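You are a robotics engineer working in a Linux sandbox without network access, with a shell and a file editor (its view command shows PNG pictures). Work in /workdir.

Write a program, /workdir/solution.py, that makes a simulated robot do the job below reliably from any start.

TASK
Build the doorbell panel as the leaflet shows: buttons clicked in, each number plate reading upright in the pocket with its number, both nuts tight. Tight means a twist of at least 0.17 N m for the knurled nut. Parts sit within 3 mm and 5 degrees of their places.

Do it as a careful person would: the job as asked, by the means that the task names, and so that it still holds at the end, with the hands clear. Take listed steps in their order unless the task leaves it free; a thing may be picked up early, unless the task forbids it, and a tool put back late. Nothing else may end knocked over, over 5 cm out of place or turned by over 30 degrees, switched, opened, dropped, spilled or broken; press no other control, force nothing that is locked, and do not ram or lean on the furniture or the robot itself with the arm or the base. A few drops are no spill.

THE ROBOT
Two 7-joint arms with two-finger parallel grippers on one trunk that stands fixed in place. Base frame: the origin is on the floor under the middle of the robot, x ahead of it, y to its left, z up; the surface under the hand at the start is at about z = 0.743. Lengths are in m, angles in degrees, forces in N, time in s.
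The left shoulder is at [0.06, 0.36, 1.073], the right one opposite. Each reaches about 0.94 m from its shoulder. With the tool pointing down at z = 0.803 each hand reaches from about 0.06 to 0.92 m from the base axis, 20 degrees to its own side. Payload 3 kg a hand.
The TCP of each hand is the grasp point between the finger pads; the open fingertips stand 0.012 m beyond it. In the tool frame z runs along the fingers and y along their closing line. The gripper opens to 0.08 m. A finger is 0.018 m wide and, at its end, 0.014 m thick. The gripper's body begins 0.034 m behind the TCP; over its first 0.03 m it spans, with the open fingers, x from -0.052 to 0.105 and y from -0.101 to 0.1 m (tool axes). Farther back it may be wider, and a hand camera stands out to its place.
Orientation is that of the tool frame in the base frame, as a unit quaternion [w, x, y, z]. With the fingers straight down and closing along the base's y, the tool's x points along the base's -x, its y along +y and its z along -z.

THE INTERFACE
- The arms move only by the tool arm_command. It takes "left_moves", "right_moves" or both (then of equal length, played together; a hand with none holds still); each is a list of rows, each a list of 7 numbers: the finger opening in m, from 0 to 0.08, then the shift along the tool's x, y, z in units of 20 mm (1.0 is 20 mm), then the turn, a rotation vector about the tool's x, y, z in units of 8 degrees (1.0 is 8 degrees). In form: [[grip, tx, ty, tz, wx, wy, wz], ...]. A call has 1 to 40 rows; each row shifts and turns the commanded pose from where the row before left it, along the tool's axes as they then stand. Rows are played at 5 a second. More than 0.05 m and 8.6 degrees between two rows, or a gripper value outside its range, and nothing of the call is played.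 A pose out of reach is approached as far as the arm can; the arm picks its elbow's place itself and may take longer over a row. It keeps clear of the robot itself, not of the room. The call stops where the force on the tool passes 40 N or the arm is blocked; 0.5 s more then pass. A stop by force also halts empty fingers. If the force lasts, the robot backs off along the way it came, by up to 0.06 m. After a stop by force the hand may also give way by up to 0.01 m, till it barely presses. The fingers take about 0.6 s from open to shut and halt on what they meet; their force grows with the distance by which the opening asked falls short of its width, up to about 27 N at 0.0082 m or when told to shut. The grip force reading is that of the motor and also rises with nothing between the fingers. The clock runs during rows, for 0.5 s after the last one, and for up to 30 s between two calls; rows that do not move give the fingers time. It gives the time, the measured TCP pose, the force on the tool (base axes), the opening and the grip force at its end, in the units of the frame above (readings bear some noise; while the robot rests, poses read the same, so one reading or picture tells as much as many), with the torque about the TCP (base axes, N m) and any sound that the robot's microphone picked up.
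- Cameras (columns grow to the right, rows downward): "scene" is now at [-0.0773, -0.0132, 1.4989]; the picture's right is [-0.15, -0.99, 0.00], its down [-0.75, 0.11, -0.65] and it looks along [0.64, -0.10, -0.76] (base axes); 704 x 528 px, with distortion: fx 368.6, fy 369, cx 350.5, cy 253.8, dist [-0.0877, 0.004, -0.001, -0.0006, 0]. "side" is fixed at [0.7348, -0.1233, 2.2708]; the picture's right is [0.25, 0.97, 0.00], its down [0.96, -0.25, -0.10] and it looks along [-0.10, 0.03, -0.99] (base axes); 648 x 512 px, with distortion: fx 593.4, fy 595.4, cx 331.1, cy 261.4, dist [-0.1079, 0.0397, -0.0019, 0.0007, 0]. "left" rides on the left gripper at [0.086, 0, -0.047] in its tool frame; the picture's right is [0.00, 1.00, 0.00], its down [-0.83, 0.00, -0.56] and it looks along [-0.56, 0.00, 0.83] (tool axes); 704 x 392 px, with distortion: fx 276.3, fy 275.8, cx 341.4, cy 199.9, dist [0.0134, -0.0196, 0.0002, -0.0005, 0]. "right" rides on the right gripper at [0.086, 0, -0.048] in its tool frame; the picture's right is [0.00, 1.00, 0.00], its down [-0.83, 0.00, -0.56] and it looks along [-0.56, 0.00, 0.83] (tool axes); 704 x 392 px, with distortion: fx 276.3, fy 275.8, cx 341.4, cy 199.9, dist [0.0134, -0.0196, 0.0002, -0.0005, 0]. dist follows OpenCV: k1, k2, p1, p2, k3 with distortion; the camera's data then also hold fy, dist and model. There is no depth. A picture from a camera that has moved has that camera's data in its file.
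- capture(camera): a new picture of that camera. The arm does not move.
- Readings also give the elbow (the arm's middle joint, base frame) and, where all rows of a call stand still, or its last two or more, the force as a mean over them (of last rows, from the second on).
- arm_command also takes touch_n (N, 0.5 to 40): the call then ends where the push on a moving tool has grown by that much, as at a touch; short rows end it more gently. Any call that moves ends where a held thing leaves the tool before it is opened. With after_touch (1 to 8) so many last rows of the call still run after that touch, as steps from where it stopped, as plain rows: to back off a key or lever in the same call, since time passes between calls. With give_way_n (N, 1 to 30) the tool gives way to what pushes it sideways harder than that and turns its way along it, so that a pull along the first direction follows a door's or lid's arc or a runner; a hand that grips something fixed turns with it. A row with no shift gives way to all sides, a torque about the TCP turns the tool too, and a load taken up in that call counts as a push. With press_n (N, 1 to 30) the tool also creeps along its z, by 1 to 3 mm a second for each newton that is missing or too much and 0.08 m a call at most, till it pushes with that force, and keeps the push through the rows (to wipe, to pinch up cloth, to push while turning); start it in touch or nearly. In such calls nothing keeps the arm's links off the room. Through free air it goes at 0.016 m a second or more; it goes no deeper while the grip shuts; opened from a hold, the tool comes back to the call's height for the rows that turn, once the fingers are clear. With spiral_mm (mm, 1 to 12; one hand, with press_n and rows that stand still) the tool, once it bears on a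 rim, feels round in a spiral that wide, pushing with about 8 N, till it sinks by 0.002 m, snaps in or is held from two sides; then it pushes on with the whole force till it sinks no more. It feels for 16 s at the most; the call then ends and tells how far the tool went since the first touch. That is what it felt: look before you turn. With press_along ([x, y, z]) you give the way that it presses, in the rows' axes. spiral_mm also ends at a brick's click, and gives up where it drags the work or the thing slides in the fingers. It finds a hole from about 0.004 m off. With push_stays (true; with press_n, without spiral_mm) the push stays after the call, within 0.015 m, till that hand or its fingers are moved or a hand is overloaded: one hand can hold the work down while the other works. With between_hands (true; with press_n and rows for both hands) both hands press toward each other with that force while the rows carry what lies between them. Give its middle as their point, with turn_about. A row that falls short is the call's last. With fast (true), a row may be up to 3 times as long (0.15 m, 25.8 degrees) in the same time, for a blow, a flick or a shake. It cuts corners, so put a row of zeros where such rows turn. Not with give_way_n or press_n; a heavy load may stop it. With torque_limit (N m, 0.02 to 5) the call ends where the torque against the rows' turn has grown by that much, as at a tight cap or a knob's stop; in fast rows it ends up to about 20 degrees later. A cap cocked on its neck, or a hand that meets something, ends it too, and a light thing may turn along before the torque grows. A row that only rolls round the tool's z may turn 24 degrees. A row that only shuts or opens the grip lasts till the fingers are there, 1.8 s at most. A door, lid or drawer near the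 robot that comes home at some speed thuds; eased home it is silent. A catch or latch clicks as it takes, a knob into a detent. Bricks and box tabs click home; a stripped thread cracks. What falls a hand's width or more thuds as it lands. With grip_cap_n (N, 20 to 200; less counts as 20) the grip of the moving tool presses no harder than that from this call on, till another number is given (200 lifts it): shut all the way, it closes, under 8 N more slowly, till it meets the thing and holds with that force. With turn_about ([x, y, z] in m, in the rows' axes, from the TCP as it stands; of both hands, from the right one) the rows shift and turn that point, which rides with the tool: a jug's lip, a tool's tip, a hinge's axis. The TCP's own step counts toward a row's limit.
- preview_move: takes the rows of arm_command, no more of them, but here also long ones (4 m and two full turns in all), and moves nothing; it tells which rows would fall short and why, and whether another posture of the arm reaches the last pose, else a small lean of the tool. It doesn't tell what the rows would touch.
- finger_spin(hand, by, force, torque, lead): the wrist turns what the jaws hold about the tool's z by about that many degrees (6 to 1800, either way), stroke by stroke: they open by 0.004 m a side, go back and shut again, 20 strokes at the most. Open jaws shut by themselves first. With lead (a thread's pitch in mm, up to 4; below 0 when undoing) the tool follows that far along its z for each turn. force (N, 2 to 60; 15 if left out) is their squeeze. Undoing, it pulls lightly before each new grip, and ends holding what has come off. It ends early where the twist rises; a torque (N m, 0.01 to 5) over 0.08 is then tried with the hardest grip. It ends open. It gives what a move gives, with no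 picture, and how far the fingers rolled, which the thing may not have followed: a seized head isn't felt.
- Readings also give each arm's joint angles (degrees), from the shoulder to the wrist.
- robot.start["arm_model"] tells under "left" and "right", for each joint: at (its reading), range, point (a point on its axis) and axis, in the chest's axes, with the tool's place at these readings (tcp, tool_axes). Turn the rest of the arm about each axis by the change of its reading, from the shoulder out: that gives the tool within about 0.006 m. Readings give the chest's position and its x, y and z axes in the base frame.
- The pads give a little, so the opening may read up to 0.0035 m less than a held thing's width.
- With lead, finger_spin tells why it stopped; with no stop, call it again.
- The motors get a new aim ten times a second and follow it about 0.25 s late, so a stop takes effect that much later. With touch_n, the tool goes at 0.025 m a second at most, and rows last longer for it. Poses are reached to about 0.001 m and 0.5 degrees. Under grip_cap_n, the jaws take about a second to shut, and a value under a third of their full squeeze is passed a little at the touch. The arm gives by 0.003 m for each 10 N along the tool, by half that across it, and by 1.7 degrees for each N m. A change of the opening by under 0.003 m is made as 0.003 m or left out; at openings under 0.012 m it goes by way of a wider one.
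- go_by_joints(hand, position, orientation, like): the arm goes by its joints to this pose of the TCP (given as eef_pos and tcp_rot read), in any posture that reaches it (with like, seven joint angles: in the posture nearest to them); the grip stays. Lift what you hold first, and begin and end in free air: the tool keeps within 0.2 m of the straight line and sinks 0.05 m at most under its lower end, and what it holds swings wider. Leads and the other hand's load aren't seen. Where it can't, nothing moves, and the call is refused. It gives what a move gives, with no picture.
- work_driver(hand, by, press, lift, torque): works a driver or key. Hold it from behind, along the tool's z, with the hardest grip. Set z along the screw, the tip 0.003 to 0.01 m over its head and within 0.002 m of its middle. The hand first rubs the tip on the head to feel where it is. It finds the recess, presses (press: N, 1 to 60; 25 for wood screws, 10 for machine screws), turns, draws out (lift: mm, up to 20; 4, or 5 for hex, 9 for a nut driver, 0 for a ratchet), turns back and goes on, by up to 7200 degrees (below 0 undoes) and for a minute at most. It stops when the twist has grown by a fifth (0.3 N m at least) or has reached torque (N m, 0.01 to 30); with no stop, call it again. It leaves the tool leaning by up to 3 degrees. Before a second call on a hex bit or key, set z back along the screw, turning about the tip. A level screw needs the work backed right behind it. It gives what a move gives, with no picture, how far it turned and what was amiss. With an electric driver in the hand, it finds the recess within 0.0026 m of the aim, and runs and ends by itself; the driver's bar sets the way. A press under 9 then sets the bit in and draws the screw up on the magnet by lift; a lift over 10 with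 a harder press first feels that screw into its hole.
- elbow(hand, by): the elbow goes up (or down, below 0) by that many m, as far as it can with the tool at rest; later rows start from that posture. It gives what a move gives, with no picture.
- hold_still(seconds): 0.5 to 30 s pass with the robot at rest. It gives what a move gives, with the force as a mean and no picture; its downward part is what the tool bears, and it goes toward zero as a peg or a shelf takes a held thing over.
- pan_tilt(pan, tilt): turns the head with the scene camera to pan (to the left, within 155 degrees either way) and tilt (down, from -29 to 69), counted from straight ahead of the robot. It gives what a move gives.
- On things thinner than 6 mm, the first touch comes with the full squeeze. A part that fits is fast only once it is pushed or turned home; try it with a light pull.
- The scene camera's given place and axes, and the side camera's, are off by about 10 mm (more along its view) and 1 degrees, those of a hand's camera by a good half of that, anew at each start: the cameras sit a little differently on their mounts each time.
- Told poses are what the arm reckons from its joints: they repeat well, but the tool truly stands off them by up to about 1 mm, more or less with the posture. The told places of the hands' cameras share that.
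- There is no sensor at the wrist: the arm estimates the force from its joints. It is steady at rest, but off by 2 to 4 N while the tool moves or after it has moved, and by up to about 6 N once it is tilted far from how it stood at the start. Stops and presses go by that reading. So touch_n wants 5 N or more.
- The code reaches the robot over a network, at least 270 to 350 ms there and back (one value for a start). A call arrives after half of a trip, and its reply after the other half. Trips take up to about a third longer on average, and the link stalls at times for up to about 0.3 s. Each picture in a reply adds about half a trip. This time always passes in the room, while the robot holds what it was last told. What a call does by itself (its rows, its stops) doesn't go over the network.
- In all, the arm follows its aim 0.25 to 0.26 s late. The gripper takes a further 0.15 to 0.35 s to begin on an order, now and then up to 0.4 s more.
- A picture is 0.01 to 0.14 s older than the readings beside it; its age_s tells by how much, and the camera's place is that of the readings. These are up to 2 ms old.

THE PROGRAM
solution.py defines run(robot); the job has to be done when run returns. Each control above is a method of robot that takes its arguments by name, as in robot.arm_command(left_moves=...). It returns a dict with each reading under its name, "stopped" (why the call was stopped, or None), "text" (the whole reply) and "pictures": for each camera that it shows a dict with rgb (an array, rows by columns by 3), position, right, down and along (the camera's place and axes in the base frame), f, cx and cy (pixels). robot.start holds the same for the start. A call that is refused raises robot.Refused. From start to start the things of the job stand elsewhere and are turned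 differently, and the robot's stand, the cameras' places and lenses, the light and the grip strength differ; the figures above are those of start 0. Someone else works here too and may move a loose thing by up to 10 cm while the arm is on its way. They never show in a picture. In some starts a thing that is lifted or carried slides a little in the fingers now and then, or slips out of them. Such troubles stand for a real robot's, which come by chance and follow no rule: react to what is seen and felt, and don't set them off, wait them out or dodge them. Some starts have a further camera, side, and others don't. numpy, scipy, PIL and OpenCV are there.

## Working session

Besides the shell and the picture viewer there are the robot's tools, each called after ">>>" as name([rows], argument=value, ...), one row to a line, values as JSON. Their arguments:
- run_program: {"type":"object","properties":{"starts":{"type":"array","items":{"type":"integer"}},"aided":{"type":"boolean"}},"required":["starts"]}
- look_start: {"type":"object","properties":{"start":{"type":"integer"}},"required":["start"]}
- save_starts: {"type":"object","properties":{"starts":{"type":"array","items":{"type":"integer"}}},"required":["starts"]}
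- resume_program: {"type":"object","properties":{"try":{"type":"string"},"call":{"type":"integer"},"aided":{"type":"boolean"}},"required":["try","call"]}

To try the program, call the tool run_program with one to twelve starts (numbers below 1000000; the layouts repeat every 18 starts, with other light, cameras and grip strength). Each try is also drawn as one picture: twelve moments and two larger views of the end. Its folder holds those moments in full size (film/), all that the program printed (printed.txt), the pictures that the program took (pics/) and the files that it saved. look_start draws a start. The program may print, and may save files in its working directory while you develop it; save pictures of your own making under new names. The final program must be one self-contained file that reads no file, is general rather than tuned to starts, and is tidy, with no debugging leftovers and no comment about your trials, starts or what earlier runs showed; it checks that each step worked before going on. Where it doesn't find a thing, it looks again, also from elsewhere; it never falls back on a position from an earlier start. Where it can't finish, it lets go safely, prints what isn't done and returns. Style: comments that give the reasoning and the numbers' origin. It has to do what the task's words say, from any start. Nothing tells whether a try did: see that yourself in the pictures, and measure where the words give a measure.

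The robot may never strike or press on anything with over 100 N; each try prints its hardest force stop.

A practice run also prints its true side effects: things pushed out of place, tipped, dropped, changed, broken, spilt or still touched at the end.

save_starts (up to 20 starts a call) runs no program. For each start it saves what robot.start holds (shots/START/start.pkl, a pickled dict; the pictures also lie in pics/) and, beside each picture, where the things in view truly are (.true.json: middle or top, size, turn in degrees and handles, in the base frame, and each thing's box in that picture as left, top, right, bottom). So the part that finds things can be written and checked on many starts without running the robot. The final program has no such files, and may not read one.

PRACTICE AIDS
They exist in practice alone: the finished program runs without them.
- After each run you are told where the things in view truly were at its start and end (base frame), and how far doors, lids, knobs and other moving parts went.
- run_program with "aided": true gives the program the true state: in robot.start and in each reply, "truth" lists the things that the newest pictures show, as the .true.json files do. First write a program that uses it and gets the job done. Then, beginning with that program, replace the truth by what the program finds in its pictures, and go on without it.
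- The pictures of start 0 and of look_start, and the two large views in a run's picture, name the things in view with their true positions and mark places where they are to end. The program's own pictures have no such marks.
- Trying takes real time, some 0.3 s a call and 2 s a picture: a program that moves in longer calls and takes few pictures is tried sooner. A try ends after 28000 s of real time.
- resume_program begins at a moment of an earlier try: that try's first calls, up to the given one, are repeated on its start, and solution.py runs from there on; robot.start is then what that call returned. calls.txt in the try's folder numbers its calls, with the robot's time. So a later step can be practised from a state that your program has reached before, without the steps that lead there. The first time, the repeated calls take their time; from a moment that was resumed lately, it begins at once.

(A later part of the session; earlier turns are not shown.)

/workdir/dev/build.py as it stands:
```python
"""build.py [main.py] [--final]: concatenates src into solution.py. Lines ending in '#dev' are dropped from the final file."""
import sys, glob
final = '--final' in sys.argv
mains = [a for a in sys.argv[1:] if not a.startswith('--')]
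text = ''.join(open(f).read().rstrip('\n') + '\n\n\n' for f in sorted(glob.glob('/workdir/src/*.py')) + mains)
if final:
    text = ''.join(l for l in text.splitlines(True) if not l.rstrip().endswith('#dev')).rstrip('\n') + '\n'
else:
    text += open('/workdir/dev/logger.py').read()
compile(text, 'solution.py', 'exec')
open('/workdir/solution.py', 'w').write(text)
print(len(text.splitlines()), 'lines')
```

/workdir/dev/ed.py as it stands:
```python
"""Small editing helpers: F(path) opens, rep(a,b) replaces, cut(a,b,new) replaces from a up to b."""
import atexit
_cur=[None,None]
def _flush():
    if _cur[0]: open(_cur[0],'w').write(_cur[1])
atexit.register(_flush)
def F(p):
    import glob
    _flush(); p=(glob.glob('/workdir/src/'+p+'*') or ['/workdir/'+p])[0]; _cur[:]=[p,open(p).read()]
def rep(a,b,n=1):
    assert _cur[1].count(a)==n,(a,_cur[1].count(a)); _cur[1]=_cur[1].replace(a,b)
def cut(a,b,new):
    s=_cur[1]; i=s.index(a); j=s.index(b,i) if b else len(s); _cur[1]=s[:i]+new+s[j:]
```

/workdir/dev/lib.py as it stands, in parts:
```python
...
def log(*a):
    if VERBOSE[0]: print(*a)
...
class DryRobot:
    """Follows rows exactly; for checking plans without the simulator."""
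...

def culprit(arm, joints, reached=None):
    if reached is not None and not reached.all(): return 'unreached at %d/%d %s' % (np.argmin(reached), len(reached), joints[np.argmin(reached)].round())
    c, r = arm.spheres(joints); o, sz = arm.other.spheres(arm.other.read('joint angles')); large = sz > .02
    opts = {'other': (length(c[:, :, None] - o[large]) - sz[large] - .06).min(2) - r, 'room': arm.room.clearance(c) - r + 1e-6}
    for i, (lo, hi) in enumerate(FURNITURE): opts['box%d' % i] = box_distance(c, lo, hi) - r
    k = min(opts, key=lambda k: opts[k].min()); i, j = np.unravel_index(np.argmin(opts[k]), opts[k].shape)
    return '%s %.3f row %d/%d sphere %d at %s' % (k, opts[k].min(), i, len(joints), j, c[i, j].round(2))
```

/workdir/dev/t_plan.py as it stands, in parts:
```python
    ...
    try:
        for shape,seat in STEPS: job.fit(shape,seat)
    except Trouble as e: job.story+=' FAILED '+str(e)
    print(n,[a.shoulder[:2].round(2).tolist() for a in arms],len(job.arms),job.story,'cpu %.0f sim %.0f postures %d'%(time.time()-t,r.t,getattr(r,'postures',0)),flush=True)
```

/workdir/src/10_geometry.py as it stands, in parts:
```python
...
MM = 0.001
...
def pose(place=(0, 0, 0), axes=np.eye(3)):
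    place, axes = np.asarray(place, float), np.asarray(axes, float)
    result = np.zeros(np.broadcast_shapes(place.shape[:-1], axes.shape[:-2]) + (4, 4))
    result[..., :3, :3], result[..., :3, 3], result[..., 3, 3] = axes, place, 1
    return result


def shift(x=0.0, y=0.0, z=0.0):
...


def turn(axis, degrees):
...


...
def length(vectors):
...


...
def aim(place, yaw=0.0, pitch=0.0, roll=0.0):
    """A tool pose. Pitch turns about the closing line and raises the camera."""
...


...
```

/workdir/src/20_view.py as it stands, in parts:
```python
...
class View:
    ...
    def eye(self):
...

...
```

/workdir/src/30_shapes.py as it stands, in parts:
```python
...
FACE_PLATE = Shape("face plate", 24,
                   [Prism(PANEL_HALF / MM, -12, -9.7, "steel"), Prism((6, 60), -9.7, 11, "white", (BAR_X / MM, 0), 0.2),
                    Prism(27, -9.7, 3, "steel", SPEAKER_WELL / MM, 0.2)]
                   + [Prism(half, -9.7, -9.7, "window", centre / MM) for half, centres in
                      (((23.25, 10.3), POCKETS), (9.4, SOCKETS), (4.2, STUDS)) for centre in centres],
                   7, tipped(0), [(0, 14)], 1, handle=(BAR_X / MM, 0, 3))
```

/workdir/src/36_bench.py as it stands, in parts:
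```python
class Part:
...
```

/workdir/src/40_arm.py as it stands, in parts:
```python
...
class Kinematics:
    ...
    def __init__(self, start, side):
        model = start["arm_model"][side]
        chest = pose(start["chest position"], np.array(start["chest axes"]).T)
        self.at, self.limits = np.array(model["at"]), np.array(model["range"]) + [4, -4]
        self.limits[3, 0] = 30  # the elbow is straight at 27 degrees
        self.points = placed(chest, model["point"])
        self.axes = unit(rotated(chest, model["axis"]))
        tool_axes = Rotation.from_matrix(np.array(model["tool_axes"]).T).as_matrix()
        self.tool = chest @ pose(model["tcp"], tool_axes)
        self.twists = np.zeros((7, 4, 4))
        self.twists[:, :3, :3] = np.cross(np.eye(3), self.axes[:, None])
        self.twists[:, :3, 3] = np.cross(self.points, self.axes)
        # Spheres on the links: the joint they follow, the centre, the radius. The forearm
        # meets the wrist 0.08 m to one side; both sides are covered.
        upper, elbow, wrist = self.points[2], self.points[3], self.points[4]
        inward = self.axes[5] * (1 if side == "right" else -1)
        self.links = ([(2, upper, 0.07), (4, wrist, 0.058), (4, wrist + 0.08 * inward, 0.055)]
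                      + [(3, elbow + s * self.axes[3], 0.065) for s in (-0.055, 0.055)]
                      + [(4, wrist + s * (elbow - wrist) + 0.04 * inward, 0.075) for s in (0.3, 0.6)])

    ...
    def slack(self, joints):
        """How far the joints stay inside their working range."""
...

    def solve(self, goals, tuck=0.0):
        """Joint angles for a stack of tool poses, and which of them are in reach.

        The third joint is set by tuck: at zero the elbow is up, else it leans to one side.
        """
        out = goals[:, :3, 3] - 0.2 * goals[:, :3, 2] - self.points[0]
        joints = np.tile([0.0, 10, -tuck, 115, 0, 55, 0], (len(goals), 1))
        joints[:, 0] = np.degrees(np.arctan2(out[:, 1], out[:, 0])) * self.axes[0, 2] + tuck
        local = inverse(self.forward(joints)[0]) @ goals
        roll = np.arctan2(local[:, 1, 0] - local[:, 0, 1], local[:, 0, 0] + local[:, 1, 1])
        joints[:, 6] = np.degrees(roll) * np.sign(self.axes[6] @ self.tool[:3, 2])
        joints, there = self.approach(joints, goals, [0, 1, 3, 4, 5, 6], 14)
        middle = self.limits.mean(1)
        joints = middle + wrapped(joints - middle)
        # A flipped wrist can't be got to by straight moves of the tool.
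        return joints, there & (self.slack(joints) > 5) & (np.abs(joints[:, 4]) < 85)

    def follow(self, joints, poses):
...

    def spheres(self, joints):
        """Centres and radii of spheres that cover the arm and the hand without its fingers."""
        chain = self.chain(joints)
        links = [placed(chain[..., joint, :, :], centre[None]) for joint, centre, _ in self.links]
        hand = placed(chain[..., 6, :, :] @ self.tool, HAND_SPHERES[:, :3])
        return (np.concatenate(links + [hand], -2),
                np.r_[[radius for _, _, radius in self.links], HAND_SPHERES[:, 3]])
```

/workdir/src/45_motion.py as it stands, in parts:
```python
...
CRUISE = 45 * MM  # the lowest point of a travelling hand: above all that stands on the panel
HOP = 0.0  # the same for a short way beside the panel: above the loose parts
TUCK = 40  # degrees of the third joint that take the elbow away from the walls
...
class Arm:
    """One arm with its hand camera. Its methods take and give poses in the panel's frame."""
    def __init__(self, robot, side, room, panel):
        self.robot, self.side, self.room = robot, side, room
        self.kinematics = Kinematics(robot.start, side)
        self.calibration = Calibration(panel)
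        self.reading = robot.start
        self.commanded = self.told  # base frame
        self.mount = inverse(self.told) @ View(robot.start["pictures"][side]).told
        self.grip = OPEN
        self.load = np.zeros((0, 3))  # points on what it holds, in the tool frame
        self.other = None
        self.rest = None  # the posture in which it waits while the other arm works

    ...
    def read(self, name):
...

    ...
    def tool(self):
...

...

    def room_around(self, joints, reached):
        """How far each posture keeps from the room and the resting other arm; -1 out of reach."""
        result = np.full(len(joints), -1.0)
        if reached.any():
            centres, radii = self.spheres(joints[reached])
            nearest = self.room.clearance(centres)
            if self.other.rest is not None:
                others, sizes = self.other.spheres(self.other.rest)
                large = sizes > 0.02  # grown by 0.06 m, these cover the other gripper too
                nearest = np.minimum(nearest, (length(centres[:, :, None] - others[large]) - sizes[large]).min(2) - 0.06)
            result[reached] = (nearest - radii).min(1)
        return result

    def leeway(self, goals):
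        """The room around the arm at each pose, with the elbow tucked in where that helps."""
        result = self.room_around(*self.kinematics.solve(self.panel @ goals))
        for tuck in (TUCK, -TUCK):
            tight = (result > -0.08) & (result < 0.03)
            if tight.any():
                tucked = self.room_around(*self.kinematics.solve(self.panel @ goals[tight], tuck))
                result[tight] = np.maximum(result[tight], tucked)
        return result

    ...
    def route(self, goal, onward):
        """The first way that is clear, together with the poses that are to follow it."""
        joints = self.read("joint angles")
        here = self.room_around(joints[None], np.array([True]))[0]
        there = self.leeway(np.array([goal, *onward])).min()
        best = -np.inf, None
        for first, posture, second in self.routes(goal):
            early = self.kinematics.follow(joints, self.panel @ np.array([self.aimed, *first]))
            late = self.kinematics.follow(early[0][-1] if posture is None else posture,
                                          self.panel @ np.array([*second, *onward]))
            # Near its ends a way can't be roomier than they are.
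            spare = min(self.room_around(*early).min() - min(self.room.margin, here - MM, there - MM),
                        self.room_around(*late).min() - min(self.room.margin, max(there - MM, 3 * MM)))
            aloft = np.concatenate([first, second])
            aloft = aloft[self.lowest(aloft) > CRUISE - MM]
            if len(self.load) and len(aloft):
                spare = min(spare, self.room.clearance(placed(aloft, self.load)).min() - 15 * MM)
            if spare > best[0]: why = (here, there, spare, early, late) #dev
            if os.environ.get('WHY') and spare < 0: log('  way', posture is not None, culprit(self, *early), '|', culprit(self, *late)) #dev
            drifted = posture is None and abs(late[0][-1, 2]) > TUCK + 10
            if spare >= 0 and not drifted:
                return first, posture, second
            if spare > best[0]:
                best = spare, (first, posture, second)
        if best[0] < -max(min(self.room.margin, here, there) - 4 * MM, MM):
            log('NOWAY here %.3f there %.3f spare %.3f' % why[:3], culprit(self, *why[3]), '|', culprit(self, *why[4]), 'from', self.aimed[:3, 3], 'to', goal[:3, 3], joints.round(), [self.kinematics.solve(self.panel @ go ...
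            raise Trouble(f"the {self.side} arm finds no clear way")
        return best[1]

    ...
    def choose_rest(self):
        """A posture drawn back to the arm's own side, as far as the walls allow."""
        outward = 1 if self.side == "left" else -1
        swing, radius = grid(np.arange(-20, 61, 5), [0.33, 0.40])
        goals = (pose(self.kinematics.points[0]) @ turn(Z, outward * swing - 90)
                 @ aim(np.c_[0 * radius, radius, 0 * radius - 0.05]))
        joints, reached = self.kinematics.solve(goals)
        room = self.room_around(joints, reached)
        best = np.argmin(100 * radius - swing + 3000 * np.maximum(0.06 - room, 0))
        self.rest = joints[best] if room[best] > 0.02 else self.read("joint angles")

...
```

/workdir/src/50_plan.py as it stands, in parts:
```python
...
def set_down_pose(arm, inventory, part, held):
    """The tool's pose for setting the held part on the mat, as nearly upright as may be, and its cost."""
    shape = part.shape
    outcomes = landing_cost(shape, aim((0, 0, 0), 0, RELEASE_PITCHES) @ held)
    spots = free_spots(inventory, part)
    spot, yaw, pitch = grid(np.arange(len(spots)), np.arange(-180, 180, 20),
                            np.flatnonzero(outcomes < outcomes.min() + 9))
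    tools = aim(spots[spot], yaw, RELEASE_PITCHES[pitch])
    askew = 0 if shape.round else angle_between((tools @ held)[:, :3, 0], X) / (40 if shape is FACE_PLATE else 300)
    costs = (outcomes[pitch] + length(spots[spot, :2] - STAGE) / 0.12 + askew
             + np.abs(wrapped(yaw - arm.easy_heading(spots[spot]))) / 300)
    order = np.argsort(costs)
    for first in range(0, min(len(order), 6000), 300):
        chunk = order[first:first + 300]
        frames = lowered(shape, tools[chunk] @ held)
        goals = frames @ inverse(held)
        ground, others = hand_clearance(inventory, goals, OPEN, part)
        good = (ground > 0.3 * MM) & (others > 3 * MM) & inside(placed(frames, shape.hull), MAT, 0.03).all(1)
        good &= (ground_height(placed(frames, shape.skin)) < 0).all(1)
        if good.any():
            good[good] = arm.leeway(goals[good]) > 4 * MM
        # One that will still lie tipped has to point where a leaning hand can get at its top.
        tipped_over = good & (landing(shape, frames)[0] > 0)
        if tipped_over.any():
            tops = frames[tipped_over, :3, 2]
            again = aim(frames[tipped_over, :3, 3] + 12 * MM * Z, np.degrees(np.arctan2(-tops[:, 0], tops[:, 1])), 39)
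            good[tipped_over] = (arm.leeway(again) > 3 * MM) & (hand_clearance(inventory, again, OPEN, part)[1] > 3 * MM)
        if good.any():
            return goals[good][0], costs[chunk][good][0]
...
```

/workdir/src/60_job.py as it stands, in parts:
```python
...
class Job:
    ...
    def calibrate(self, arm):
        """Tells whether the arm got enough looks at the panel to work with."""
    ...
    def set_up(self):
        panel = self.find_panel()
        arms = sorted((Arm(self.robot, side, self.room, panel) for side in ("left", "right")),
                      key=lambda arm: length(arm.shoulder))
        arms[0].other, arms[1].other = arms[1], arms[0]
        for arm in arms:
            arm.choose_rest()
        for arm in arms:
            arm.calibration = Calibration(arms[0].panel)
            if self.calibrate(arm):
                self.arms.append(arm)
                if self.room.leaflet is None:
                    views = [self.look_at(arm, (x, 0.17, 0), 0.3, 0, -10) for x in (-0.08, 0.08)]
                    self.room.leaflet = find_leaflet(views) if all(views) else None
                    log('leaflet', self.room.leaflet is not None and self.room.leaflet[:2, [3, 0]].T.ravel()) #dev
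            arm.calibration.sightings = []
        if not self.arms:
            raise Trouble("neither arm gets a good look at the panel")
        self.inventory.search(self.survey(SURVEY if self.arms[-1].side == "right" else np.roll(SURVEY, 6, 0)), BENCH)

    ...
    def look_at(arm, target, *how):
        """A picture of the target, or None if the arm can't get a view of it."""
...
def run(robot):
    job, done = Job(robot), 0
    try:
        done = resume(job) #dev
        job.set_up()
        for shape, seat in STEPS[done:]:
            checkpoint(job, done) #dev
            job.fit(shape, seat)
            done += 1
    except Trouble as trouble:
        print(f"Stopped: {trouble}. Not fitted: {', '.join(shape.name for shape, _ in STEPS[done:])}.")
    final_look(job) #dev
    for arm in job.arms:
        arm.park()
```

```bash
cd /workdir && python3 - <<'E'
exec(open('/workdir/dev/ed.py').read())
F('45')
rep('''    def spheres(self, joints):
        centres, radii = self.kin''','''    def strain(self, places):
        """How far the places lie outside the ring in which the arm is neither folded nor stretched."""
        radius = length((places - self.shoulder)[..., :2])
        return np.abs(radius - np.clip(radius, 0.42, 0.72)) * self.ready

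    def spheres(self, joints):
        centres, radii = self.kin''')
rep('''        self.rest = None ''','''        self.ready = False  # till it is calibrated
        self.rest = None ''')
F('50')
rep('''    costs = (outcomes[pitch] + length(spots[spot, :2] - STAGE) / 0.12 + askew
''','''    awkward = length(spots[:, :2] - STAGE) / 0.12 + (2 * arm.strain(spots) + arm.other.strain(spots)) / 0.05
    costs = (outcomes[pitch] + awkward[spot] + askew
''')
F('60')
rep('''            if self.calibrate(arm):
                self.arms''','''            arm.ready = self.calibrate(arm)
            if arm.ready:
                self.arms''')
F('dev/t_plan.py')
rep("    try:\n        for shape","    for a in job.arms: a.ready=True\n    try:\n        for shape")
E
(python3 dev/t_plan.py 13 67 31 1 2 6 7 -v | grep -E "NOWAY|cpu" | uniq | cut -c1-600 > /tmp/o1.txt &  python3 dev/t_plan.py 8 10 11 14 16 40 85 -v | grep -E "NOWAY|cpu" | uniq | cut -c1-600 >/tmp/o2.txt; wait); cat /tmp/o1.txt /tmp/o2.txt
```

```text
13 [[-0.36, -0.95], [0.17, -0.46]] 2 r[speaker 0/10>0]rrrrrrrrr[button 90/0>90]r[button 90/39>27]rr[plate 1 39/10>11]rrrr[plate 4 0/10>0]rrr[plate 6 17/13>6]rrr[plate 8 18/9>4]rrrr cpu 21 sim 588 postures 2
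67 [[-0.36, -0.95], [0.17, -0.46]] 2 r[speaker 0/10>0]rrrrrrrrr[button 90/0>90]r[button 90/39>27]rr[plate 1 39/10>11]rrrr[plate 4 0/10>0]rrr[plate 6 17/13>6]rrr[plate 8 18/9>4]rrrr cpu 20 sim 583 postures 0
31 [[-0.36, -0.52], [0.35, -0.56]] 2 rllllllll[button 90/0>90]r[button 90/39>27]rr[plate 1 39/10>11]rrrrrr[plate 6 17/13>6]rrr[plate 8 18/9>4]rlrr cpu 17 sim 569 postures 0
1 [[-0.42, -0.54], [0.3, -0.61]] 2 rllllllll[button 90/22>29]rrrrrrrrrlrr cpu 8 sim 516 postures 5
2 [[-0.36, -0.5], [0.36, -0.57]] 2 rllllllllrr[plate 2 20/13>3]lrl[plate 4 0/0>0]lr[plate 5 11/9>1]lrrr[plate 8 0/0>0]llrr cpu 17 sim 575 postures 2
NOWAY here 0.022 there 0.026 spare -0.012 box5 0.003 row 1/20 sphere 9 at [ 0.57 -0.14  0.12] | box15 0.026 row 2/3 sphere 63 at [ 0.13 -0.01  0.06] from [ 0.477 -0.148  0.001] to [0.085 0.018 0.044] [ -9.  29.  -3. 130.   5.  21. -13.] [array([ 24.,  47.,   0.,  86.,  -0.,  46., 110.]), array([ 55.,  56., -40.,  84.,  41.,  55.,  88.]), array([ -7.,  56.,  40.,  84., -41.,  55., 131.])] -6.928281950174606 -89.99999997613746
6 [[-0.4, -0.59], [0.32, -0.65]] 2 r[speaker 0/0>0]llll[button 90/15>87]l[button 90/39>24]rlllll[button 90/0>90]l[button 90/39>24]rrrrrr[plate 5 0/0>0]rr![plate 6 0/0>0]rrr[plate 8 0/0>0]rlrr[nut 43/13>6]l cpu 29 sim 675 postures 7
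7 [[-0.35, -0.6], [0.36, -0.56]] 2 rllllllllrrrrrrrr[plate 8 13/9>3]rlrr cpu 8 sim 490 postures 3
8 [[-0.3, -0.59], [0.42, -0.6]] 2 lllll[button 90/0>90]r[button 90/39>24]lll[button 90/0>90]r[button 90/39>24]lllrrrr[plate 4 15/12>4]lrrrrlrr cpu 21 sim 592 postures 6
NOWAY here 0.054 there 0.046 spare -0.080 box14 0.054 row 0/5 sphere 66 at [-0.12 -0.05  0.09] | box5 -0.065 row 15/21 sphere 67 at [ 0.61 -0.28  0.23] from [-0.046 -0.054  0.043] to [ 0.607 -0.516  0.244] [29. 43. 10. 93. -9. 44.  6.] [array([-60., -37.,   0., 161.,   0.,  56.,  -0.]), array([-20., -46., -40., 159., -31.,  64.,  25.]), array([-100.,  -47.,   40.,  159.,   31.,   64.,  -25.])] 29.999999999999996 -66.49111304236624
10 [[-0.41, -0.57], [0.3, -0.65]] 2 rl[button 90/8>92]l[button 90/39>24]rlll[button 180/15>177]l[button 180/43>110]l[button 90/34>29]r(noview)!(noview)!(noview)!(noview)!(noview)!(noview)!(noview)! FAILED the right arm finds no clear way cpu 44 sim 251 postures 8
11 [[-0.37, -0.56], [0.35, -0.49]] 2 rlllll[button 90/0>90]l[button 90/39>27]rlllrrrrrrrr[plate 8 0/0>0]rlrl[nut 0/15>3]r cpu 24 sim 597 postures 6
14 [[-0.28, -0.51], [0.44, -0.59]] 2 llllllll[button 90/0>90]r[button 90/39>24]ll[button 0/15>3]lrrrrrrrrlrr[nut 90/8>48]r[nut 43/28>3]l cpu 19 sim 591 postures 5
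16 [[-0.31, -0.59], [0.4, -0.65]] 2 lll[button 90/0>90]r[button 90/39>24]lll[button 6/4>4]llll[button 90/0>90]r[button 90/39>24]llr[plate 1 20/5>1]lrrrrrr[plate 7 21/14>4]lrlr[nut 0/0>6]lr[nut 90/39>24]l cpu 28 sim 707 postures 7
NOWAY here 0.081 there 0.030 spare -0.043 box9 0.081 row 0/7 sphere 67 at [-0.52 -0.08  0.28] | other -0.025 row 21/27 sphere 80 at [ 0.31 -0.26  0.31] from [-0.419 -0.098  0.235] to [ 0.347 -0.21   0.074] [-14. -37.  -6. 161.  -4.  56.   3.] [array([ 79.,  56.,   0.,  63., -30.,  85.,  19.]), array([102.,  64., -40.,  64.,   3.,  80.,   4.]), array([ 57.,  64.,  40.,  61., -62.,  97.,  28.])] 17.127500452469466 -72.06861644381456
NOWAY here 0.016 there 0.026 spare -0.012 other 0.028 row 0/18 sphere 2 at [-0.23 -0.11  0.28] | other 0.007 row 5/9 sphere 80 at [-0.32 -0.29  0.3 ] from [-0.306 -0.062  0.064] to [-0.33  -0.174  0.082] [ 46.  73.  33.  41. -12.  70.  16.] [array([ 79.,  58.,   0.,  61., -39.,  66.,   9.]), array([102.,  65., -40.,  63.,   0.,  60.,  -6.]), array([ 59.,  65.,  40.,  59., -74.,  80.,  17.])] 43.133209242728086 85.59278218947512
NOWAY here 0.016 there 0.041 spare -0.038 other -0.012 row 3/16 sphere 80 at [-0.28 -0.11  0.32] | box15 0.041 row 1/2 sphere 7 at [0.12 0.02 0.07] from [-0.281 -0.105  0.016] to [0.026 0.    0.071] [ 55.  60.  16.  67. -17.  55.  71.] [array([ 42.,  24.,   0., 120.,   0.,  36.,  40.]), array([ 82.,  31., -40., 119.,  31.,  41.,  19.]), array([  3.,  31.,  40., 119., -31.,  41.,  60.])] 0.029112504706839307 -8.365026210965167e-09
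NOWAY here -0.001 there 0.025 spare -0.031 other -0.025 row 8/9 sphere 80 at [-0.28 -0.15  0.32] | other -0.005 row 0/5 sphere 80 at [-0.28 -0.15  0.29] from [-0.281 -0.105  0.046] to [-0.28  -0.145  0.011] [ 55.  57.  17.  68. -17.  58.  71.] [array([69., 55.,  0., 75.,  0., 50., 66.]), array([ 96.,  64., -40.,  72.,  43.,  58.,  47.]), array([ 42.,  64.,  40.,  72., -43.,  58.,  85.])] 0.029112504706843408 0.0
40 [[-0.32, -0.41], [0.4, -0.45]] 2 rllllllll[button 0/8>2]lrrr(noview)l[plate 4 0/8>2]lrrr[plate 7 0/20>0]lr(noview)r! FAILED the right arm finds no clear way cpu 21 sim 500 postures 7
85 [[-0.36, -0.95], [0.17, -0.46]] 2 r[speaker 0/20>0]rrrrrrrrr[button 90/0>90]r[button 90/39>27]rr[plate 1 39/10>8]rrrr[plate 4 0/10>0]rrr[plate 6 17/13>6]rrr[plate 8 18/9>4]rrrr cpu 19 sim 592 postures 4
```

```bash
cd /workdir && cat > /tmp/a.py <<'E'
exec(open('/workdir/dev/lib.py').read())
r=DryRobot(9); k=r.kin['right']; rs=np.arange(.22,.42,.02)
for roll in (0,.3):
  g=pose(k.points[0])@turn(Z,-90)@aim(np.c_[0*rs,rs,0*rs-.305],30,0,roll); j,ok=k.solve(g); print(np.c_[rs*100,j,ok].round())
E
python3 /tmp/a.py
```

```text
[[ 22.   0.  11.   0. 183.  -0. -13. -30.   0.]
 [ 24.  -0.  11.   0. 180.  -0. -11. -30.   0.]
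 [ 26.  -0.  11.   0. 177.  -0.  -8. -30.   0.]
 [ 28.  -0.  12.   0. 173.  -0.  -5. -30.   0.]
 [ 30.  -0.  13.   0. 170.  -0.  -3. -30.   0.]
 [ 32.  -0.  14.   0. 167.  -0.  -1. -30.   0.]
 [ 34.   0.  15.   0. 164.   0.   1. -30.   1.]
 [ 36.  -0.  16.   0. 160.   0.   3. -30.   1.]
 [ 38.  -0.  18.   0. 157.   0.   5. -30.   1.]
 [ 40.  -0.  19.   0. 154.   0.   7. -30.   1.]]
[[ 22.   1.  11.   0. 183.   1. -14. -30.   0.]
 [ 24.   1.  11.   0. 180.   1. -11. -31.   0.]
 [ 26.   1.  11.   0. 177.   2.  -8. -31.   0.]
 [ 28.   1.  12.   0. 174.   3.  -6. -32.   0.]
 [ 30.   1.  13.   0. 170.   4.  -3. -33.   0.]
 [ 32.   5.  14.   0. 167.  17.  -1. -42.   0.]
 [ 34.  -3.  15.   0. 164. -12.   1. -21.   1.]
 [ 36.  -1.  16.   0. 161.  -5.   3. -26.   1.]
 [ 38.  -1.  18.   0. 157.  -3.   5. -28.   1.]
 [ 40.  -0.  19.   0. 154.  -2.   7. -28.   1.]]
```

```bash
cd /workdir && python3 - <<'E'
exec(open('/workdir/dev/ed.py').read())
F('45')
rep("HOP = 0.0  #","HOP = -6 * MM  #")
rep('''    def room_around(self, joints, reached):
        """How far each posture keeps from the room and the resting other arm; -1 out of reach."""
''','''    def room_around(self, joints, reached, berth=0.04):
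        """How far each posture keeps from the room and the resting other arm; -1 out of reach."""
''')
rep("grown by 0.06 m, these","grown by the berth, these")
rep(".min(2) - 0.06)",".min(2) - berth)")
rep("self.room_around(*self.kinematics.solve(self.panel @ goals))","self.room_around(*self.kinematics.solve(self.panel @ goals), 0.08)")
rep("goals[tight], tuck))","goals[tight], tuck), 0.08)")
rep("np.arange(-20, 61, 5), [0.33, 0.40]","np.arange(-20, 46, 5), [0.34, 0.40]")
rep("here, there) - 4 * MM, MM)","here, there) - 2 * MM, MM)")
E
(python3 dev/t_plan.py 6 10 0 3 -v | grep -E "NOWAY|cpu" | uniq | cut -c1-300 > /tmp/o1.txt &  python3 dev/t_plan.py 40 1 4 -v | grep -E "NOWAY|cpu" | uniq | cut -c1-300 >/tmp/o2.txt; wait); cat /tmp/o1.txt /tmp/o2.txt
```

```text
6 [[-0.4, -0.59], [0.32, -0.65]] 2 r[speaker 0/0>0]llll[button 90/15>87]l[button 90/39>24]rlllll[button 90/0>90]l[button 90/39>24]rrrrrr[plate 5 0/0>0]rrrr[plate 8 0/0>0]rlrr[nut 43/13>6]l cpu 27 sim 645 postures 4
10 [[-0.41, -0.57], [0.3, -0.65]] 2 rl[button 90/8>92]l[button 90/39>24]rlll[button 180/15>177]l[button 180/43>110]l[button 90/34>29]rllllrrrrrrrrlrr cpu 17 sim 602 postures 6
0 [[-0.42, -0.59], [0.29, -0.53]] 2 rlll[button 90/8>92]l[button 90/39>24]rlllll[button 0/8>2]rrrrr[plate 4 180/34>119]l[plate 4 100/26>35]rrrrr[plate 8 28/10>6]rlrr cpu 19 sim 639 postures 12
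3 [[-0.39, -0.69], [0.32, -0.6]] 2 rl[button 0/8>4]rllll[button 0/0>6]rl[button 0/34>5]rl[button 90/0>90]l[button 90/39>24]rl[button 0/15>3]rr[plate 1 100/8>102]r[plate 1 100/43>33]rrrrrr[plate 6 19/12>2]rrr[plate 8 0/0>0]rrrr[nut 47/10>16]r cpu 36 sim 759 postures 9
NOWAY here 0.058 there -0.004 spare -0.024 other -0.044 row 24/25 sphere 80 at [ 0.27 -0.2   0.33] | other -0.021 row 0/5 sphere 80 at [ 0.27 -0.2   0.31] from [-0.281 -0.105  0.013] to [ 0.27  -0.17   0.022] [ 16.   4. -11. 165.   6.  21.   2.] [array([ 65.,  36.,   0., 108., -10.,  34.,  77.]), ar
NOWAY here 0.080 there -0.004 spare -0.024 other -0.044 row 21/22 sphere 80 at [ 0.27 -0.2   0.33] | other -0.021 row 0/5 sphere 80 at [ 0.27 -0.2   0.31] from [-0.281 -0.105  0.043] to [ 0.27  -0.17   0.022] [ 16.  -3. -12. 166.   1.  27.   6.] [array([ 65.,  36.,   0., 108., -10.,  34.,  77.]), ar
40 [[-0.32, -0.41], [0.4, -0.45]] 2 rllllllll[button 0/8>2]lrrrr[plate 4 0/10>0]lrrr[plate 7 0/20>0]lrl! FAILED the left arm finds no clear way cpu 19 sim 498 postures 6
1 [[-0.42, -0.54], [0.3, -0.61]] 2 rllllllll[button 90/22>29]rrrrrrrrrlrr cpu 8 sim 520 postures 7
4 [[-0.27, -0.51], [0.45, -0.55]] 2 rllllllll[button 0/8>2]lrrrrrrrrlrr cpu 11 sim 507 postures 5
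```

```bash
cd /workdir && python3 - <<'E'
exec(open('/workdir/dev/ed.py').read())
F('40')
rep("self.limits[3, 0] = 30  # the elbow is straight at 27 degrees","self.limits[3] = 30, 173  # the elbow is straight at 27 degrees and folds to 174")
rep("(self.slack(joints) > 5)","(self.slack(joints) > 3)")
F('50')
rep("good[good] = arm.leeway(goals[good]) > 4 * MM","good[good] = np.minimum(arm.leeway(goals[good]), arm.leeway(shift(z=0.05) @ goals[good]) / 4) > 3 * MM")
E
(python3 dev/t_plan.py 40 -v | grep -E "NOWAY|cpu" | uniq | cut -c1-300 > /tmp/o1.txt &  python3 dev/t_plan.py 13 -v | grep -E "NOWAY|cpu" | uniq | cut -c1-300 >/tmp/o2.txt; wait); cat /tmp/o1.txt /tmp/o2.txt
```

```text
40 [[-0.32, -0.41], [0.4, -0.45]] 2 rllllllll[button 0/8>2]lrrrr[plate 4 0/10>0]lrrr[plate 7 0/10>0]lrl[face plate 0/28>6]lrr cpu 15 sim 568 postures 6
NOWAY here 0.069 there 0.044 spare -1.015 unreached at 3/24 [ -9.  -8. -65. 169. -27.  17.  69.] | box2 0.044 row 2/3 sphere 68 at [ 0.07 -0.04  0.06] from [ 0.298 -0.165  0.009] to [-0.008 -0.054  0.044] [-30.  13. -24. 164.  50.   7.  14.] [array([-19.,  13.,   0., 148.,   0.,  19., -67.]), array(
NOWAY here 0.099 there 0.012 spare -1.011 unreached at 1/24 [ -9.  -8. -66. 168. -28.  17.  69.] | other 0.001 row 4/5 sphere 6 at [-0.1  -0.36  0.4 ] from [ 0.298 -0.165  0.039] to [-0.105 -0.145  0.008] [-11.   4. -50. 168.  19.  10.  37.] [array([ -2.,  18.,   0., 147., -24.,  22., -37.]), array(
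13 [[-0.36, -0.95], [0.17, -0.46]] 2 r[speaker 0/10>0]rrrrrrrrr[button 90/0>90]r[button 90/39>27]rr[plate 1 39/10>11]rrrr! FAILED the right arm finds no clear way cpu 15 sim 359 postures 1
```

```bash
cd /workdir && python3 - <<'E'
exec(open('/workdir/dev/ed.py').read())
F('40')
rep("self.limits[3] = 30, 173  # the elbow is straight at 27 degrees and folds to 174","self.limits[3, 0] = 30  # the elbow is straight at 27 degrees")
rep('''        # A flipped wrist can't be got to by straight moves of the tool.
        return joints, there & (self.slack(joints) > 3) & (np.abs(joints[:, 4]) < 85)
''','''        # Straight moves of the tool get neither to a flipped wrist nor out of a tightly folded elbow.
        return joints, there & (self.slack(joints) > 3) & (np.abs(joints[:, 4]) < 85) & (joints[:, 3] < 164)
''')
E
cat >> dev/logger.py <<'E'
def keep(tag, part, views, held=None):
    with open('keep.pkl', 'ab') as f:
        _pickle.dump(dict(tag=tag, n=_ROBOT.n, name=part.shape.name, frame=part.frame, held=held,
                          views=[dict(n=v.n, camera=v.camera, tool=v.tool, gap=v.gap, cast=v.cast) for v in views]), f)
_look = Arm.look
def _numbered_look(arm):
    v = _look(arm); v.n = _ROBOT.n; return v
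Arm.look = _numbered_look
def checkpoint(job, done):
    parts = lambda ps: [(p.shape.name, p.frame, p.troubles) for p in ps]
    arms = [job.arms[0], job.arms[0].other]
    state = dict(done=done, n=_ROBOT.n, loose=parts(job.inventory.loose), fitted=parts(job.inventory.fitted), leaflet=job.room.leaflet,
                 start=job.first_start if hasattr(job, 'first_start') else None,
                 arms=[dict(side=a.side, seed=a.calibration.seed, values=a.calibration.values, panel=a.panel, cast=a.calibration.cast, rest=a.rest, ready=a.ready, grip=a.grip, reading=a.reading, commanded=a.commanded) for a in arms])
    for a in state['arms']: a['reading'] = {k: v for k, v in a['reading'].items() if k != 'pictures'}
    _pickle.dump(state, open('state_%d.pkl' % done, 'wb')); log('=== STEP', done, STEPS[done][0].name if done < len(STEPS) else 'end')
def resume(job):
    """With /workdir/tmp/resume.txt ('run step') and a robot time above zero, restores that checkpoint."""
    if _ROBOT.start.get('time_s', 1) == 0: return None
    folder, done = open('/workdir/tmp/resume.txt').read().split()
    state = _pickle.load(open('/workdir/runs/%s/state_%s.pkl' % (folder, done), 'rb'))
    job.first_start = _ROBOT.start = state['start'] or _pickle.load(open('/workdir/runs/%s/log.pkl' % folder, 'rb'))[2]
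    shapes = {s.name: s for s in KIT}; arms = []
    for a in state['arms']:
        arm = Arm(_ROBOT, a['side'], job.room, a['seed']); c = arm.calibration; c.values, c.panel, c.cast = a['values'], a['panel'], a['cast']
        arm.rest, arm.ready, arm.grip, arm.reading, arm.commanded = a['rest'], a['ready'], a['grip'], a['reading'], a['commanded']; arms.append(arm)
    arms[0].other, arms[1].other = arms[1], arms[0]; job.arms = [a for a in arms if a.ready]
    job.room.leaflet, job.room.margin = state['leaflet'], 15 * MM
    job.inventory.loose, job.inventory.fitted = ([Part(shapes[n], f) for n, f, _ in state[k]] for k in ('loose', 'fitted'))
    return state['done']
def final_look(job):
    if job.arms:
        arm = job.arms[0]; views = [job.look_at(arm, (0, 0, 0), 0.2, 0, p, r) for p, r in ((15, 0), (-15, 0))]
        keep('final', Part(FACE_PLATE, np.eye(4)), list(filter(None, views)))
E
python3 - <<'E'
exec(open('/workdir/dev/ed.py').read())
F('60')
rep('''        done = resume(job) #dev
        job.set_up()
''','''        resumed = resume(job) #dev
        if resumed is not None: done, job.set_up = resumed, lambda: None #dev
        job.set_up()
''')
F('45')
rep("if os.environ.get('WHY') and spare < 0: log('  way', posture is not None, culprit(self, *early), '|', culprit(self, *late)) #dev","pass #dev")
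s=open('/workdir/dev/lib.py').read(); i=s.index('def culprit'); open('/workdir/dev/logger.py','a').write(s[i:])
E
python3 dev/build.py; python3 dev/t_plan.py 13 40 -v | grep -E "NOWAY|cpu" | uniq | cut -c1-300
```

```text
2023 lines
13 [[-0.36, -0.95], [0.17, -0.46]] 2 r[speaker 0/20>0]rrrrrrrrr[button 90/0>90]r[button 90/39>27]rr[plate 1 39/10>11]rrrr[plate 4 0/10>0]rrr[plate 6 17/13>6]rrr[plate 8 18/9>4]rrrr cpu 20 sim 584 postures 2
40 [[-0.32, -0.41], [0.4, -0.45]] 2 rllllllll[button 0/8>2]lrrrr[plate 4 0/10>0]lr[plate 5 0/10>0]lrr[plate 7 0/20>0]lrl[face plate 0/28>6]lrr cpu 17 sim 592 postures 6
```

>>> run_program(starts=[4,1,7,12], aided=true)

```text
start 4: the program ran to its end; ended at 1191 s after 602 calls; force stops 0; side effects: none; picture: runs/020_start4/film.png
truly, at the start (base frame, m): round speaker middle [0.442, -0.099, 0.765], turned -174.0 degrees; number plate middle [0.65, -0.095, 0.765], turned 79.0 degrees; number plate middle [0.695, -0.269, 0.765], turned -170.0 degrees; number plate middle [0.721, -0.188, 0.765], turned 29.0 degrees; number plate middle [0.443, -0.182, 0.765], turned 23.0 degrees; number plate middle [0.506, -0.295, 0.765], turned -104.0 degrees; number plate middle [0.721, -0.073, 0.765], turned 162.0 degrees; number plate middle [0.449, -0.292, 0.765], turned 178.0 degrees; number plate middle [0.67, -0.361, 0.756], turned -46.0 degrees; face plate middle [0.466, 0.416, 0.769], turned -87.0 degrees; bell button middle [0.631, 0.436, 0.766], turned -112.0 degrees; bell button middle [0.688, 0.511, 0.766], turned -28.0 degrees; bell button middle [0.689, 0.396, 0.766], turned -48.0 degrees; bell button middle [0.572, 0.38, 0.766], turned 48.0 degrees; bell button middle [0.643, 0.471, 0.766], turned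 -120.0 degrees; bell button middle [0.571, 0.562, 0.766], turned 129.0 degrees
truly, at the end (base frame, m): round speaker middle [0.618, 0.204, 0.789], turned -157.0 degrees; number plate middle [0.64, 0.125, 0.789], turned -87.0 degrees; number plate middle [0.604, 0.123, 0.789], turned -87.0 degrees; number plate middle [0.568, 0.121, 0.789], turned -87.0 degrees; number plate middle [0.533, 0.12, 0.789], turned -87.0 degrees; number plate middle [0.646, 0.033, 0.789], turned -87.0 degrees; number plate middle [0.61, 0.031, 0.789], turned -86.0 degrees; number plate middle [0.574, 0.029, 0.789], turned -87.0 degrees; number plate middle [0.538, 0.027, 0.789], turned -87.0 degrees; face plate middle [0.588, 0.115, 0.799], turned -87.0 degrees; bell button middle [0.53, 0.157, 0.79], turned -169.0 degrees; bell button middle [0.607, 0.068, 0.79], turned -75.0 degrees; bell button middle [0.566, 0.159, 0.79], turned -78.0 degrees; bell button middle [0.638, 0.163, 0.79], turned 10.0 degrees; bell button middle [0.643, 0.07, 0.79], turned -161.0 degrees; bell button middle [0.571, 0.066, 0.79], turned 88.0 degrees
Stopped: the fingers met something on their way to the nut. Not fitted: nut, nut.
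real 2638 cpu 43 sim 1191 calls 602

start 1: the program ran to its end; ended at 1691 s after 783 calls; force stops 0; side effects: none; picture: runs/020_start1/film.png
truly, at the start (base frame, m): round speaker middle [0.5, -0.307, 0.752], turned -8.0 degrees; number plate middle [0.785, -0.395, 0.752], turned 63.0 degrees; number plate middle [0.66, -0.262, 0.752], turned 102.0 degrees; number plate middle [0.754, -0.234, 0.752], turned 179.0 degrees; number plate middle [0.566, -0.201, 0.752], turned 13.0 degrees; number plate middle [0.588, -0.309, 0.752], turned -110.0 degrees; number plate middle [0.707, -0.362, 0.752], turned -91.0 degrees; number plate middle [0.508, -0.416, 0.752], turned 115.0 degrees; number plate middle [0.653, -0.361, 0.752], turned 14.0 degrees; face plate middle [0.501, 0.293, 0.756], turned -84.0 degrees; bell button middle [0.706, 0.423, 0.754], turned 146.0 degrees; bell button middle [0.713, 0.353, 0.754], turned -19.0 degrees; bell button middle [0.732, 0.472, 0.743], turned -54.0 degrees; bell button middle [0.709, 0.311, 0.754], turned 99.0 degrees; bell button middle [0.616, 0.329, 0.754], turned -10.0 degrees; bell button middle [0.667, 0.44, 0.754], turned 67.0 degrees
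truly, at the end (base frame, m): round speaker middle [0.665, 0.083, 0.776], turned -44.0 degrees; number plate middle [0.691, 0.006, 0.776], turned -84.0 degrees; number plate middle [0.655, 0.003, 0.776], turned -84.0 degrees; number plate middle [0.62, 0.0, 0.776], turned -84.0 degrees; number plate middle [0.583, -0.005, 0.776], turned -84.0 degrees; number plate middle [0.7, -0.086, 0.776], turned -84.0 degrees; number plate middle [0.664, -0.09, 0.776], turned -84.0 degrees; number plate middle [0.629, -0.093, 0.776], turned -85.0 degrees; number plate middle [0.594, -0.098, 0.776], turned -85.0 degrees; face plate middle [0.638, -0.007, 0.786], turned -84.0 degrees; bell button middle [0.661, -0.052, 0.779], turned 110.0 degrees; bell button middle [0.697, -0.048, 0.778], turned -52.0 degrees; bell button middle [0.625, -0.056, 0.778], turned 92.0 degrees; bell button middle [0.58, 0.033, 0.778], turned 36.0 degrees; bell button middle [0.616, 0.037, 0.778], turned -32.0 degrees; bell button middle [0.589, -0.059, 0.778], turned 20.0 degrees
real 4043 cpu 58 sim 1691 calls 782

start 7: the program ran to its end; ended at 1360 s after 647 calls; force stops 2, the hardest at 40 N; side effects: none; picture: runs/020_start7/film.png
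truly, at the start (base frame, m): round speaker middle [0.468, -0.359, 0.749], turned 72.0 degrees; number plate middle [0.642, -0.36, 0.749], turned -102.0 degrees; number plate middle [0.591, -0.307, 0.749], turned 126.0 degrees; number plate middle [0.538, -0.282, 0.749], turned 103.0 degrees; number plate middle [0.696, -0.25, 0.749], turned 82.0 degrees; number plate middle [0.69, -0.364, 0.749], turned 90.0 degrees; number plate middle [0.708, -0.437, 0.749], turned 145.0 degrees; number plate middle [0.523, -0.471, 0.74], turned 69.0 degrees; number plate middle [0.444, -0.45, 0.745], turned 46.0 degrees; face plate middle [0.551, 0.283, 0.753], turned -93.0 degrees; bell button middle [0.767, 0.356, 0.75], turned -18.0 degrees; bell button middle [0.665, 0.329, 0.75], turned 46.0 degrees; bell button middle [0.698, 0.222, 0.75], turned -123.0 degrees; bell button middle [0.748, 0.23, 0.75], turned -134.0 degrees; bell button middle [0.74, 0.411, 0.75], turned -95.0 degrees; bell button middle [0.679, 0.365, 0.75], turned 0.0 degrees
truly, at the end (base frame, m): round speaker middle [0.679, 0.058, 0.773], turned 103.0 degrees; number plate middle [0.692, -0.023, 0.773], turned -93.0 degrees; number plate middle [0.656, -0.021, 0.773], turned -93.0 degrees; number plate middle [0.62, -0.019, 0.773], turned -93.0 degrees; number plate middle [0.584, -0.017, 0.773], turned -93.0 degrees; number plate middle [0.687, -0.116, 0.773], turned -93.0 degrees; number plate middle [0.651, -0.114, 0.773], turned -94.0 degrees; number plate middle [0.615, -0.112, 0.773], turned -93.0 degrees; number plate middle [0.579, -0.11, 0.773], turned -93.0 degrees; face plate middle [0.639, -0.027, 0.783], turned -93.0 degrees; bell button middle [0.617, -0.074, 0.774], turned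 -49.0 degrees; bell button middle [0.586, 0.02, 0.774], turned -8.0 degrees; bell button middle [0.658, 0.016, 0.774], turned -65.0 degrees; bell button middle [0.622, 0.018, 0.774], turned -162.0 degrees; bell button middle [0.581, -0.072, 0.774], turned -131.0 degrees; bell button middle [0.653, -0.077, 0.774], turned -35.0 degrees
Stopped: the nut doesn't go into its place. Not fitted: nut, nut.
real 3594 cpu 42 sim 1360 calls 647

start 12: the program ran to its end; ended at 1440 s after 688 calls; force stops 0; side effects: none; picture: runs/020_start12/film.png
truly, at the start (base frame, m): round speaker middle [0.396, -0.16, 0.766], turned 60.0 degrees; number plate middle [0.552, -0.428, 0.757], turned -142.0 degrees; number plate middle [0.619, -0.363, 0.766], turned -76.0 degrees; number plate middle [0.68, -0.256, 0.766], turned 76.0 degrees; number plate middle [0.601, -0.269, 0.766], turned -148.0 degrees; number plate middle [0.557, -0.16, 0.766], turned -175.0 degrees; number plate middle [0.711, -0.172, 0.766], turned -120.0 degrees; number plate middle [0.444, -0.355, 0.766], turned -150.0 degrees; number plate middle [0.49, -0.239, 0.766], turned -165.0 degrees; face plate middle [0.499, 0.342, 0.77], turned -92.0 degrees; bell button middle [0.732, 0.477, 0.768], turned -113.0 degrees; bell button middle [0.655, 0.364, 0.768], turned -126.0 degrees; bell button middle [0.666, 0.315, 0.768], turned -61.0 degrees; bell button middle [0.711, 0.246, 0.768], turned 96.0 degrees; bell button middle [0.692, 0.419, 0.768], turned -92.0 degrees; bell button middle [0.649, 0.414, 0.768], turned 163.0 degrees
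truly, at the end (base frame, m): round speaker middle [0.634, 0.119, 0.79], turned 78.0 degrees; number plate middle [0.65, 0.038, 0.79], turned -92.0 degrees; number plate middle [0.614, 0.039, 0.79], turned -92.0 degrees; number plate middle [0.578, 0.04, 0.79], turned -92.0 degrees; number plate middle [0.542, 0.041, 0.79], turned -92.0 degrees; number plate middle [0.647, -0.055, 0.79], turned -92.0 degrees; number plate middle [0.611, -0.054, 0.79], turned -92.0 degrees; number plate middle [0.575, -0.053, 0.79], turned -92.0 degrees; number plate middle [0.539, -0.052, 0.79], turned -92.0 degrees; face plate middle [0.596, 0.031, 0.8], turned -92.0 degrees; bell button middle [0.576, -0.015, 0.792], turned -161.0 degrees; bell button middle [0.579, 0.078, 0.792], turned -160.0 degrees; bell button middle [0.651, 0.076, 0.792], turned -92.0 degrees; bell button middle [0.615, 0.077, 0.792], turned 144.0 degrees; bell button middle [0.612, -0.016, 0.792], turned -127.0 degrees; bell button middle [0.543, 0.079, 0.792], turned 128.0 degrees
Stopped: the nut doesn't go into its place. Not fitted: nut, nut.
real 3880 cpu 49 sim 1440 calls 688
```

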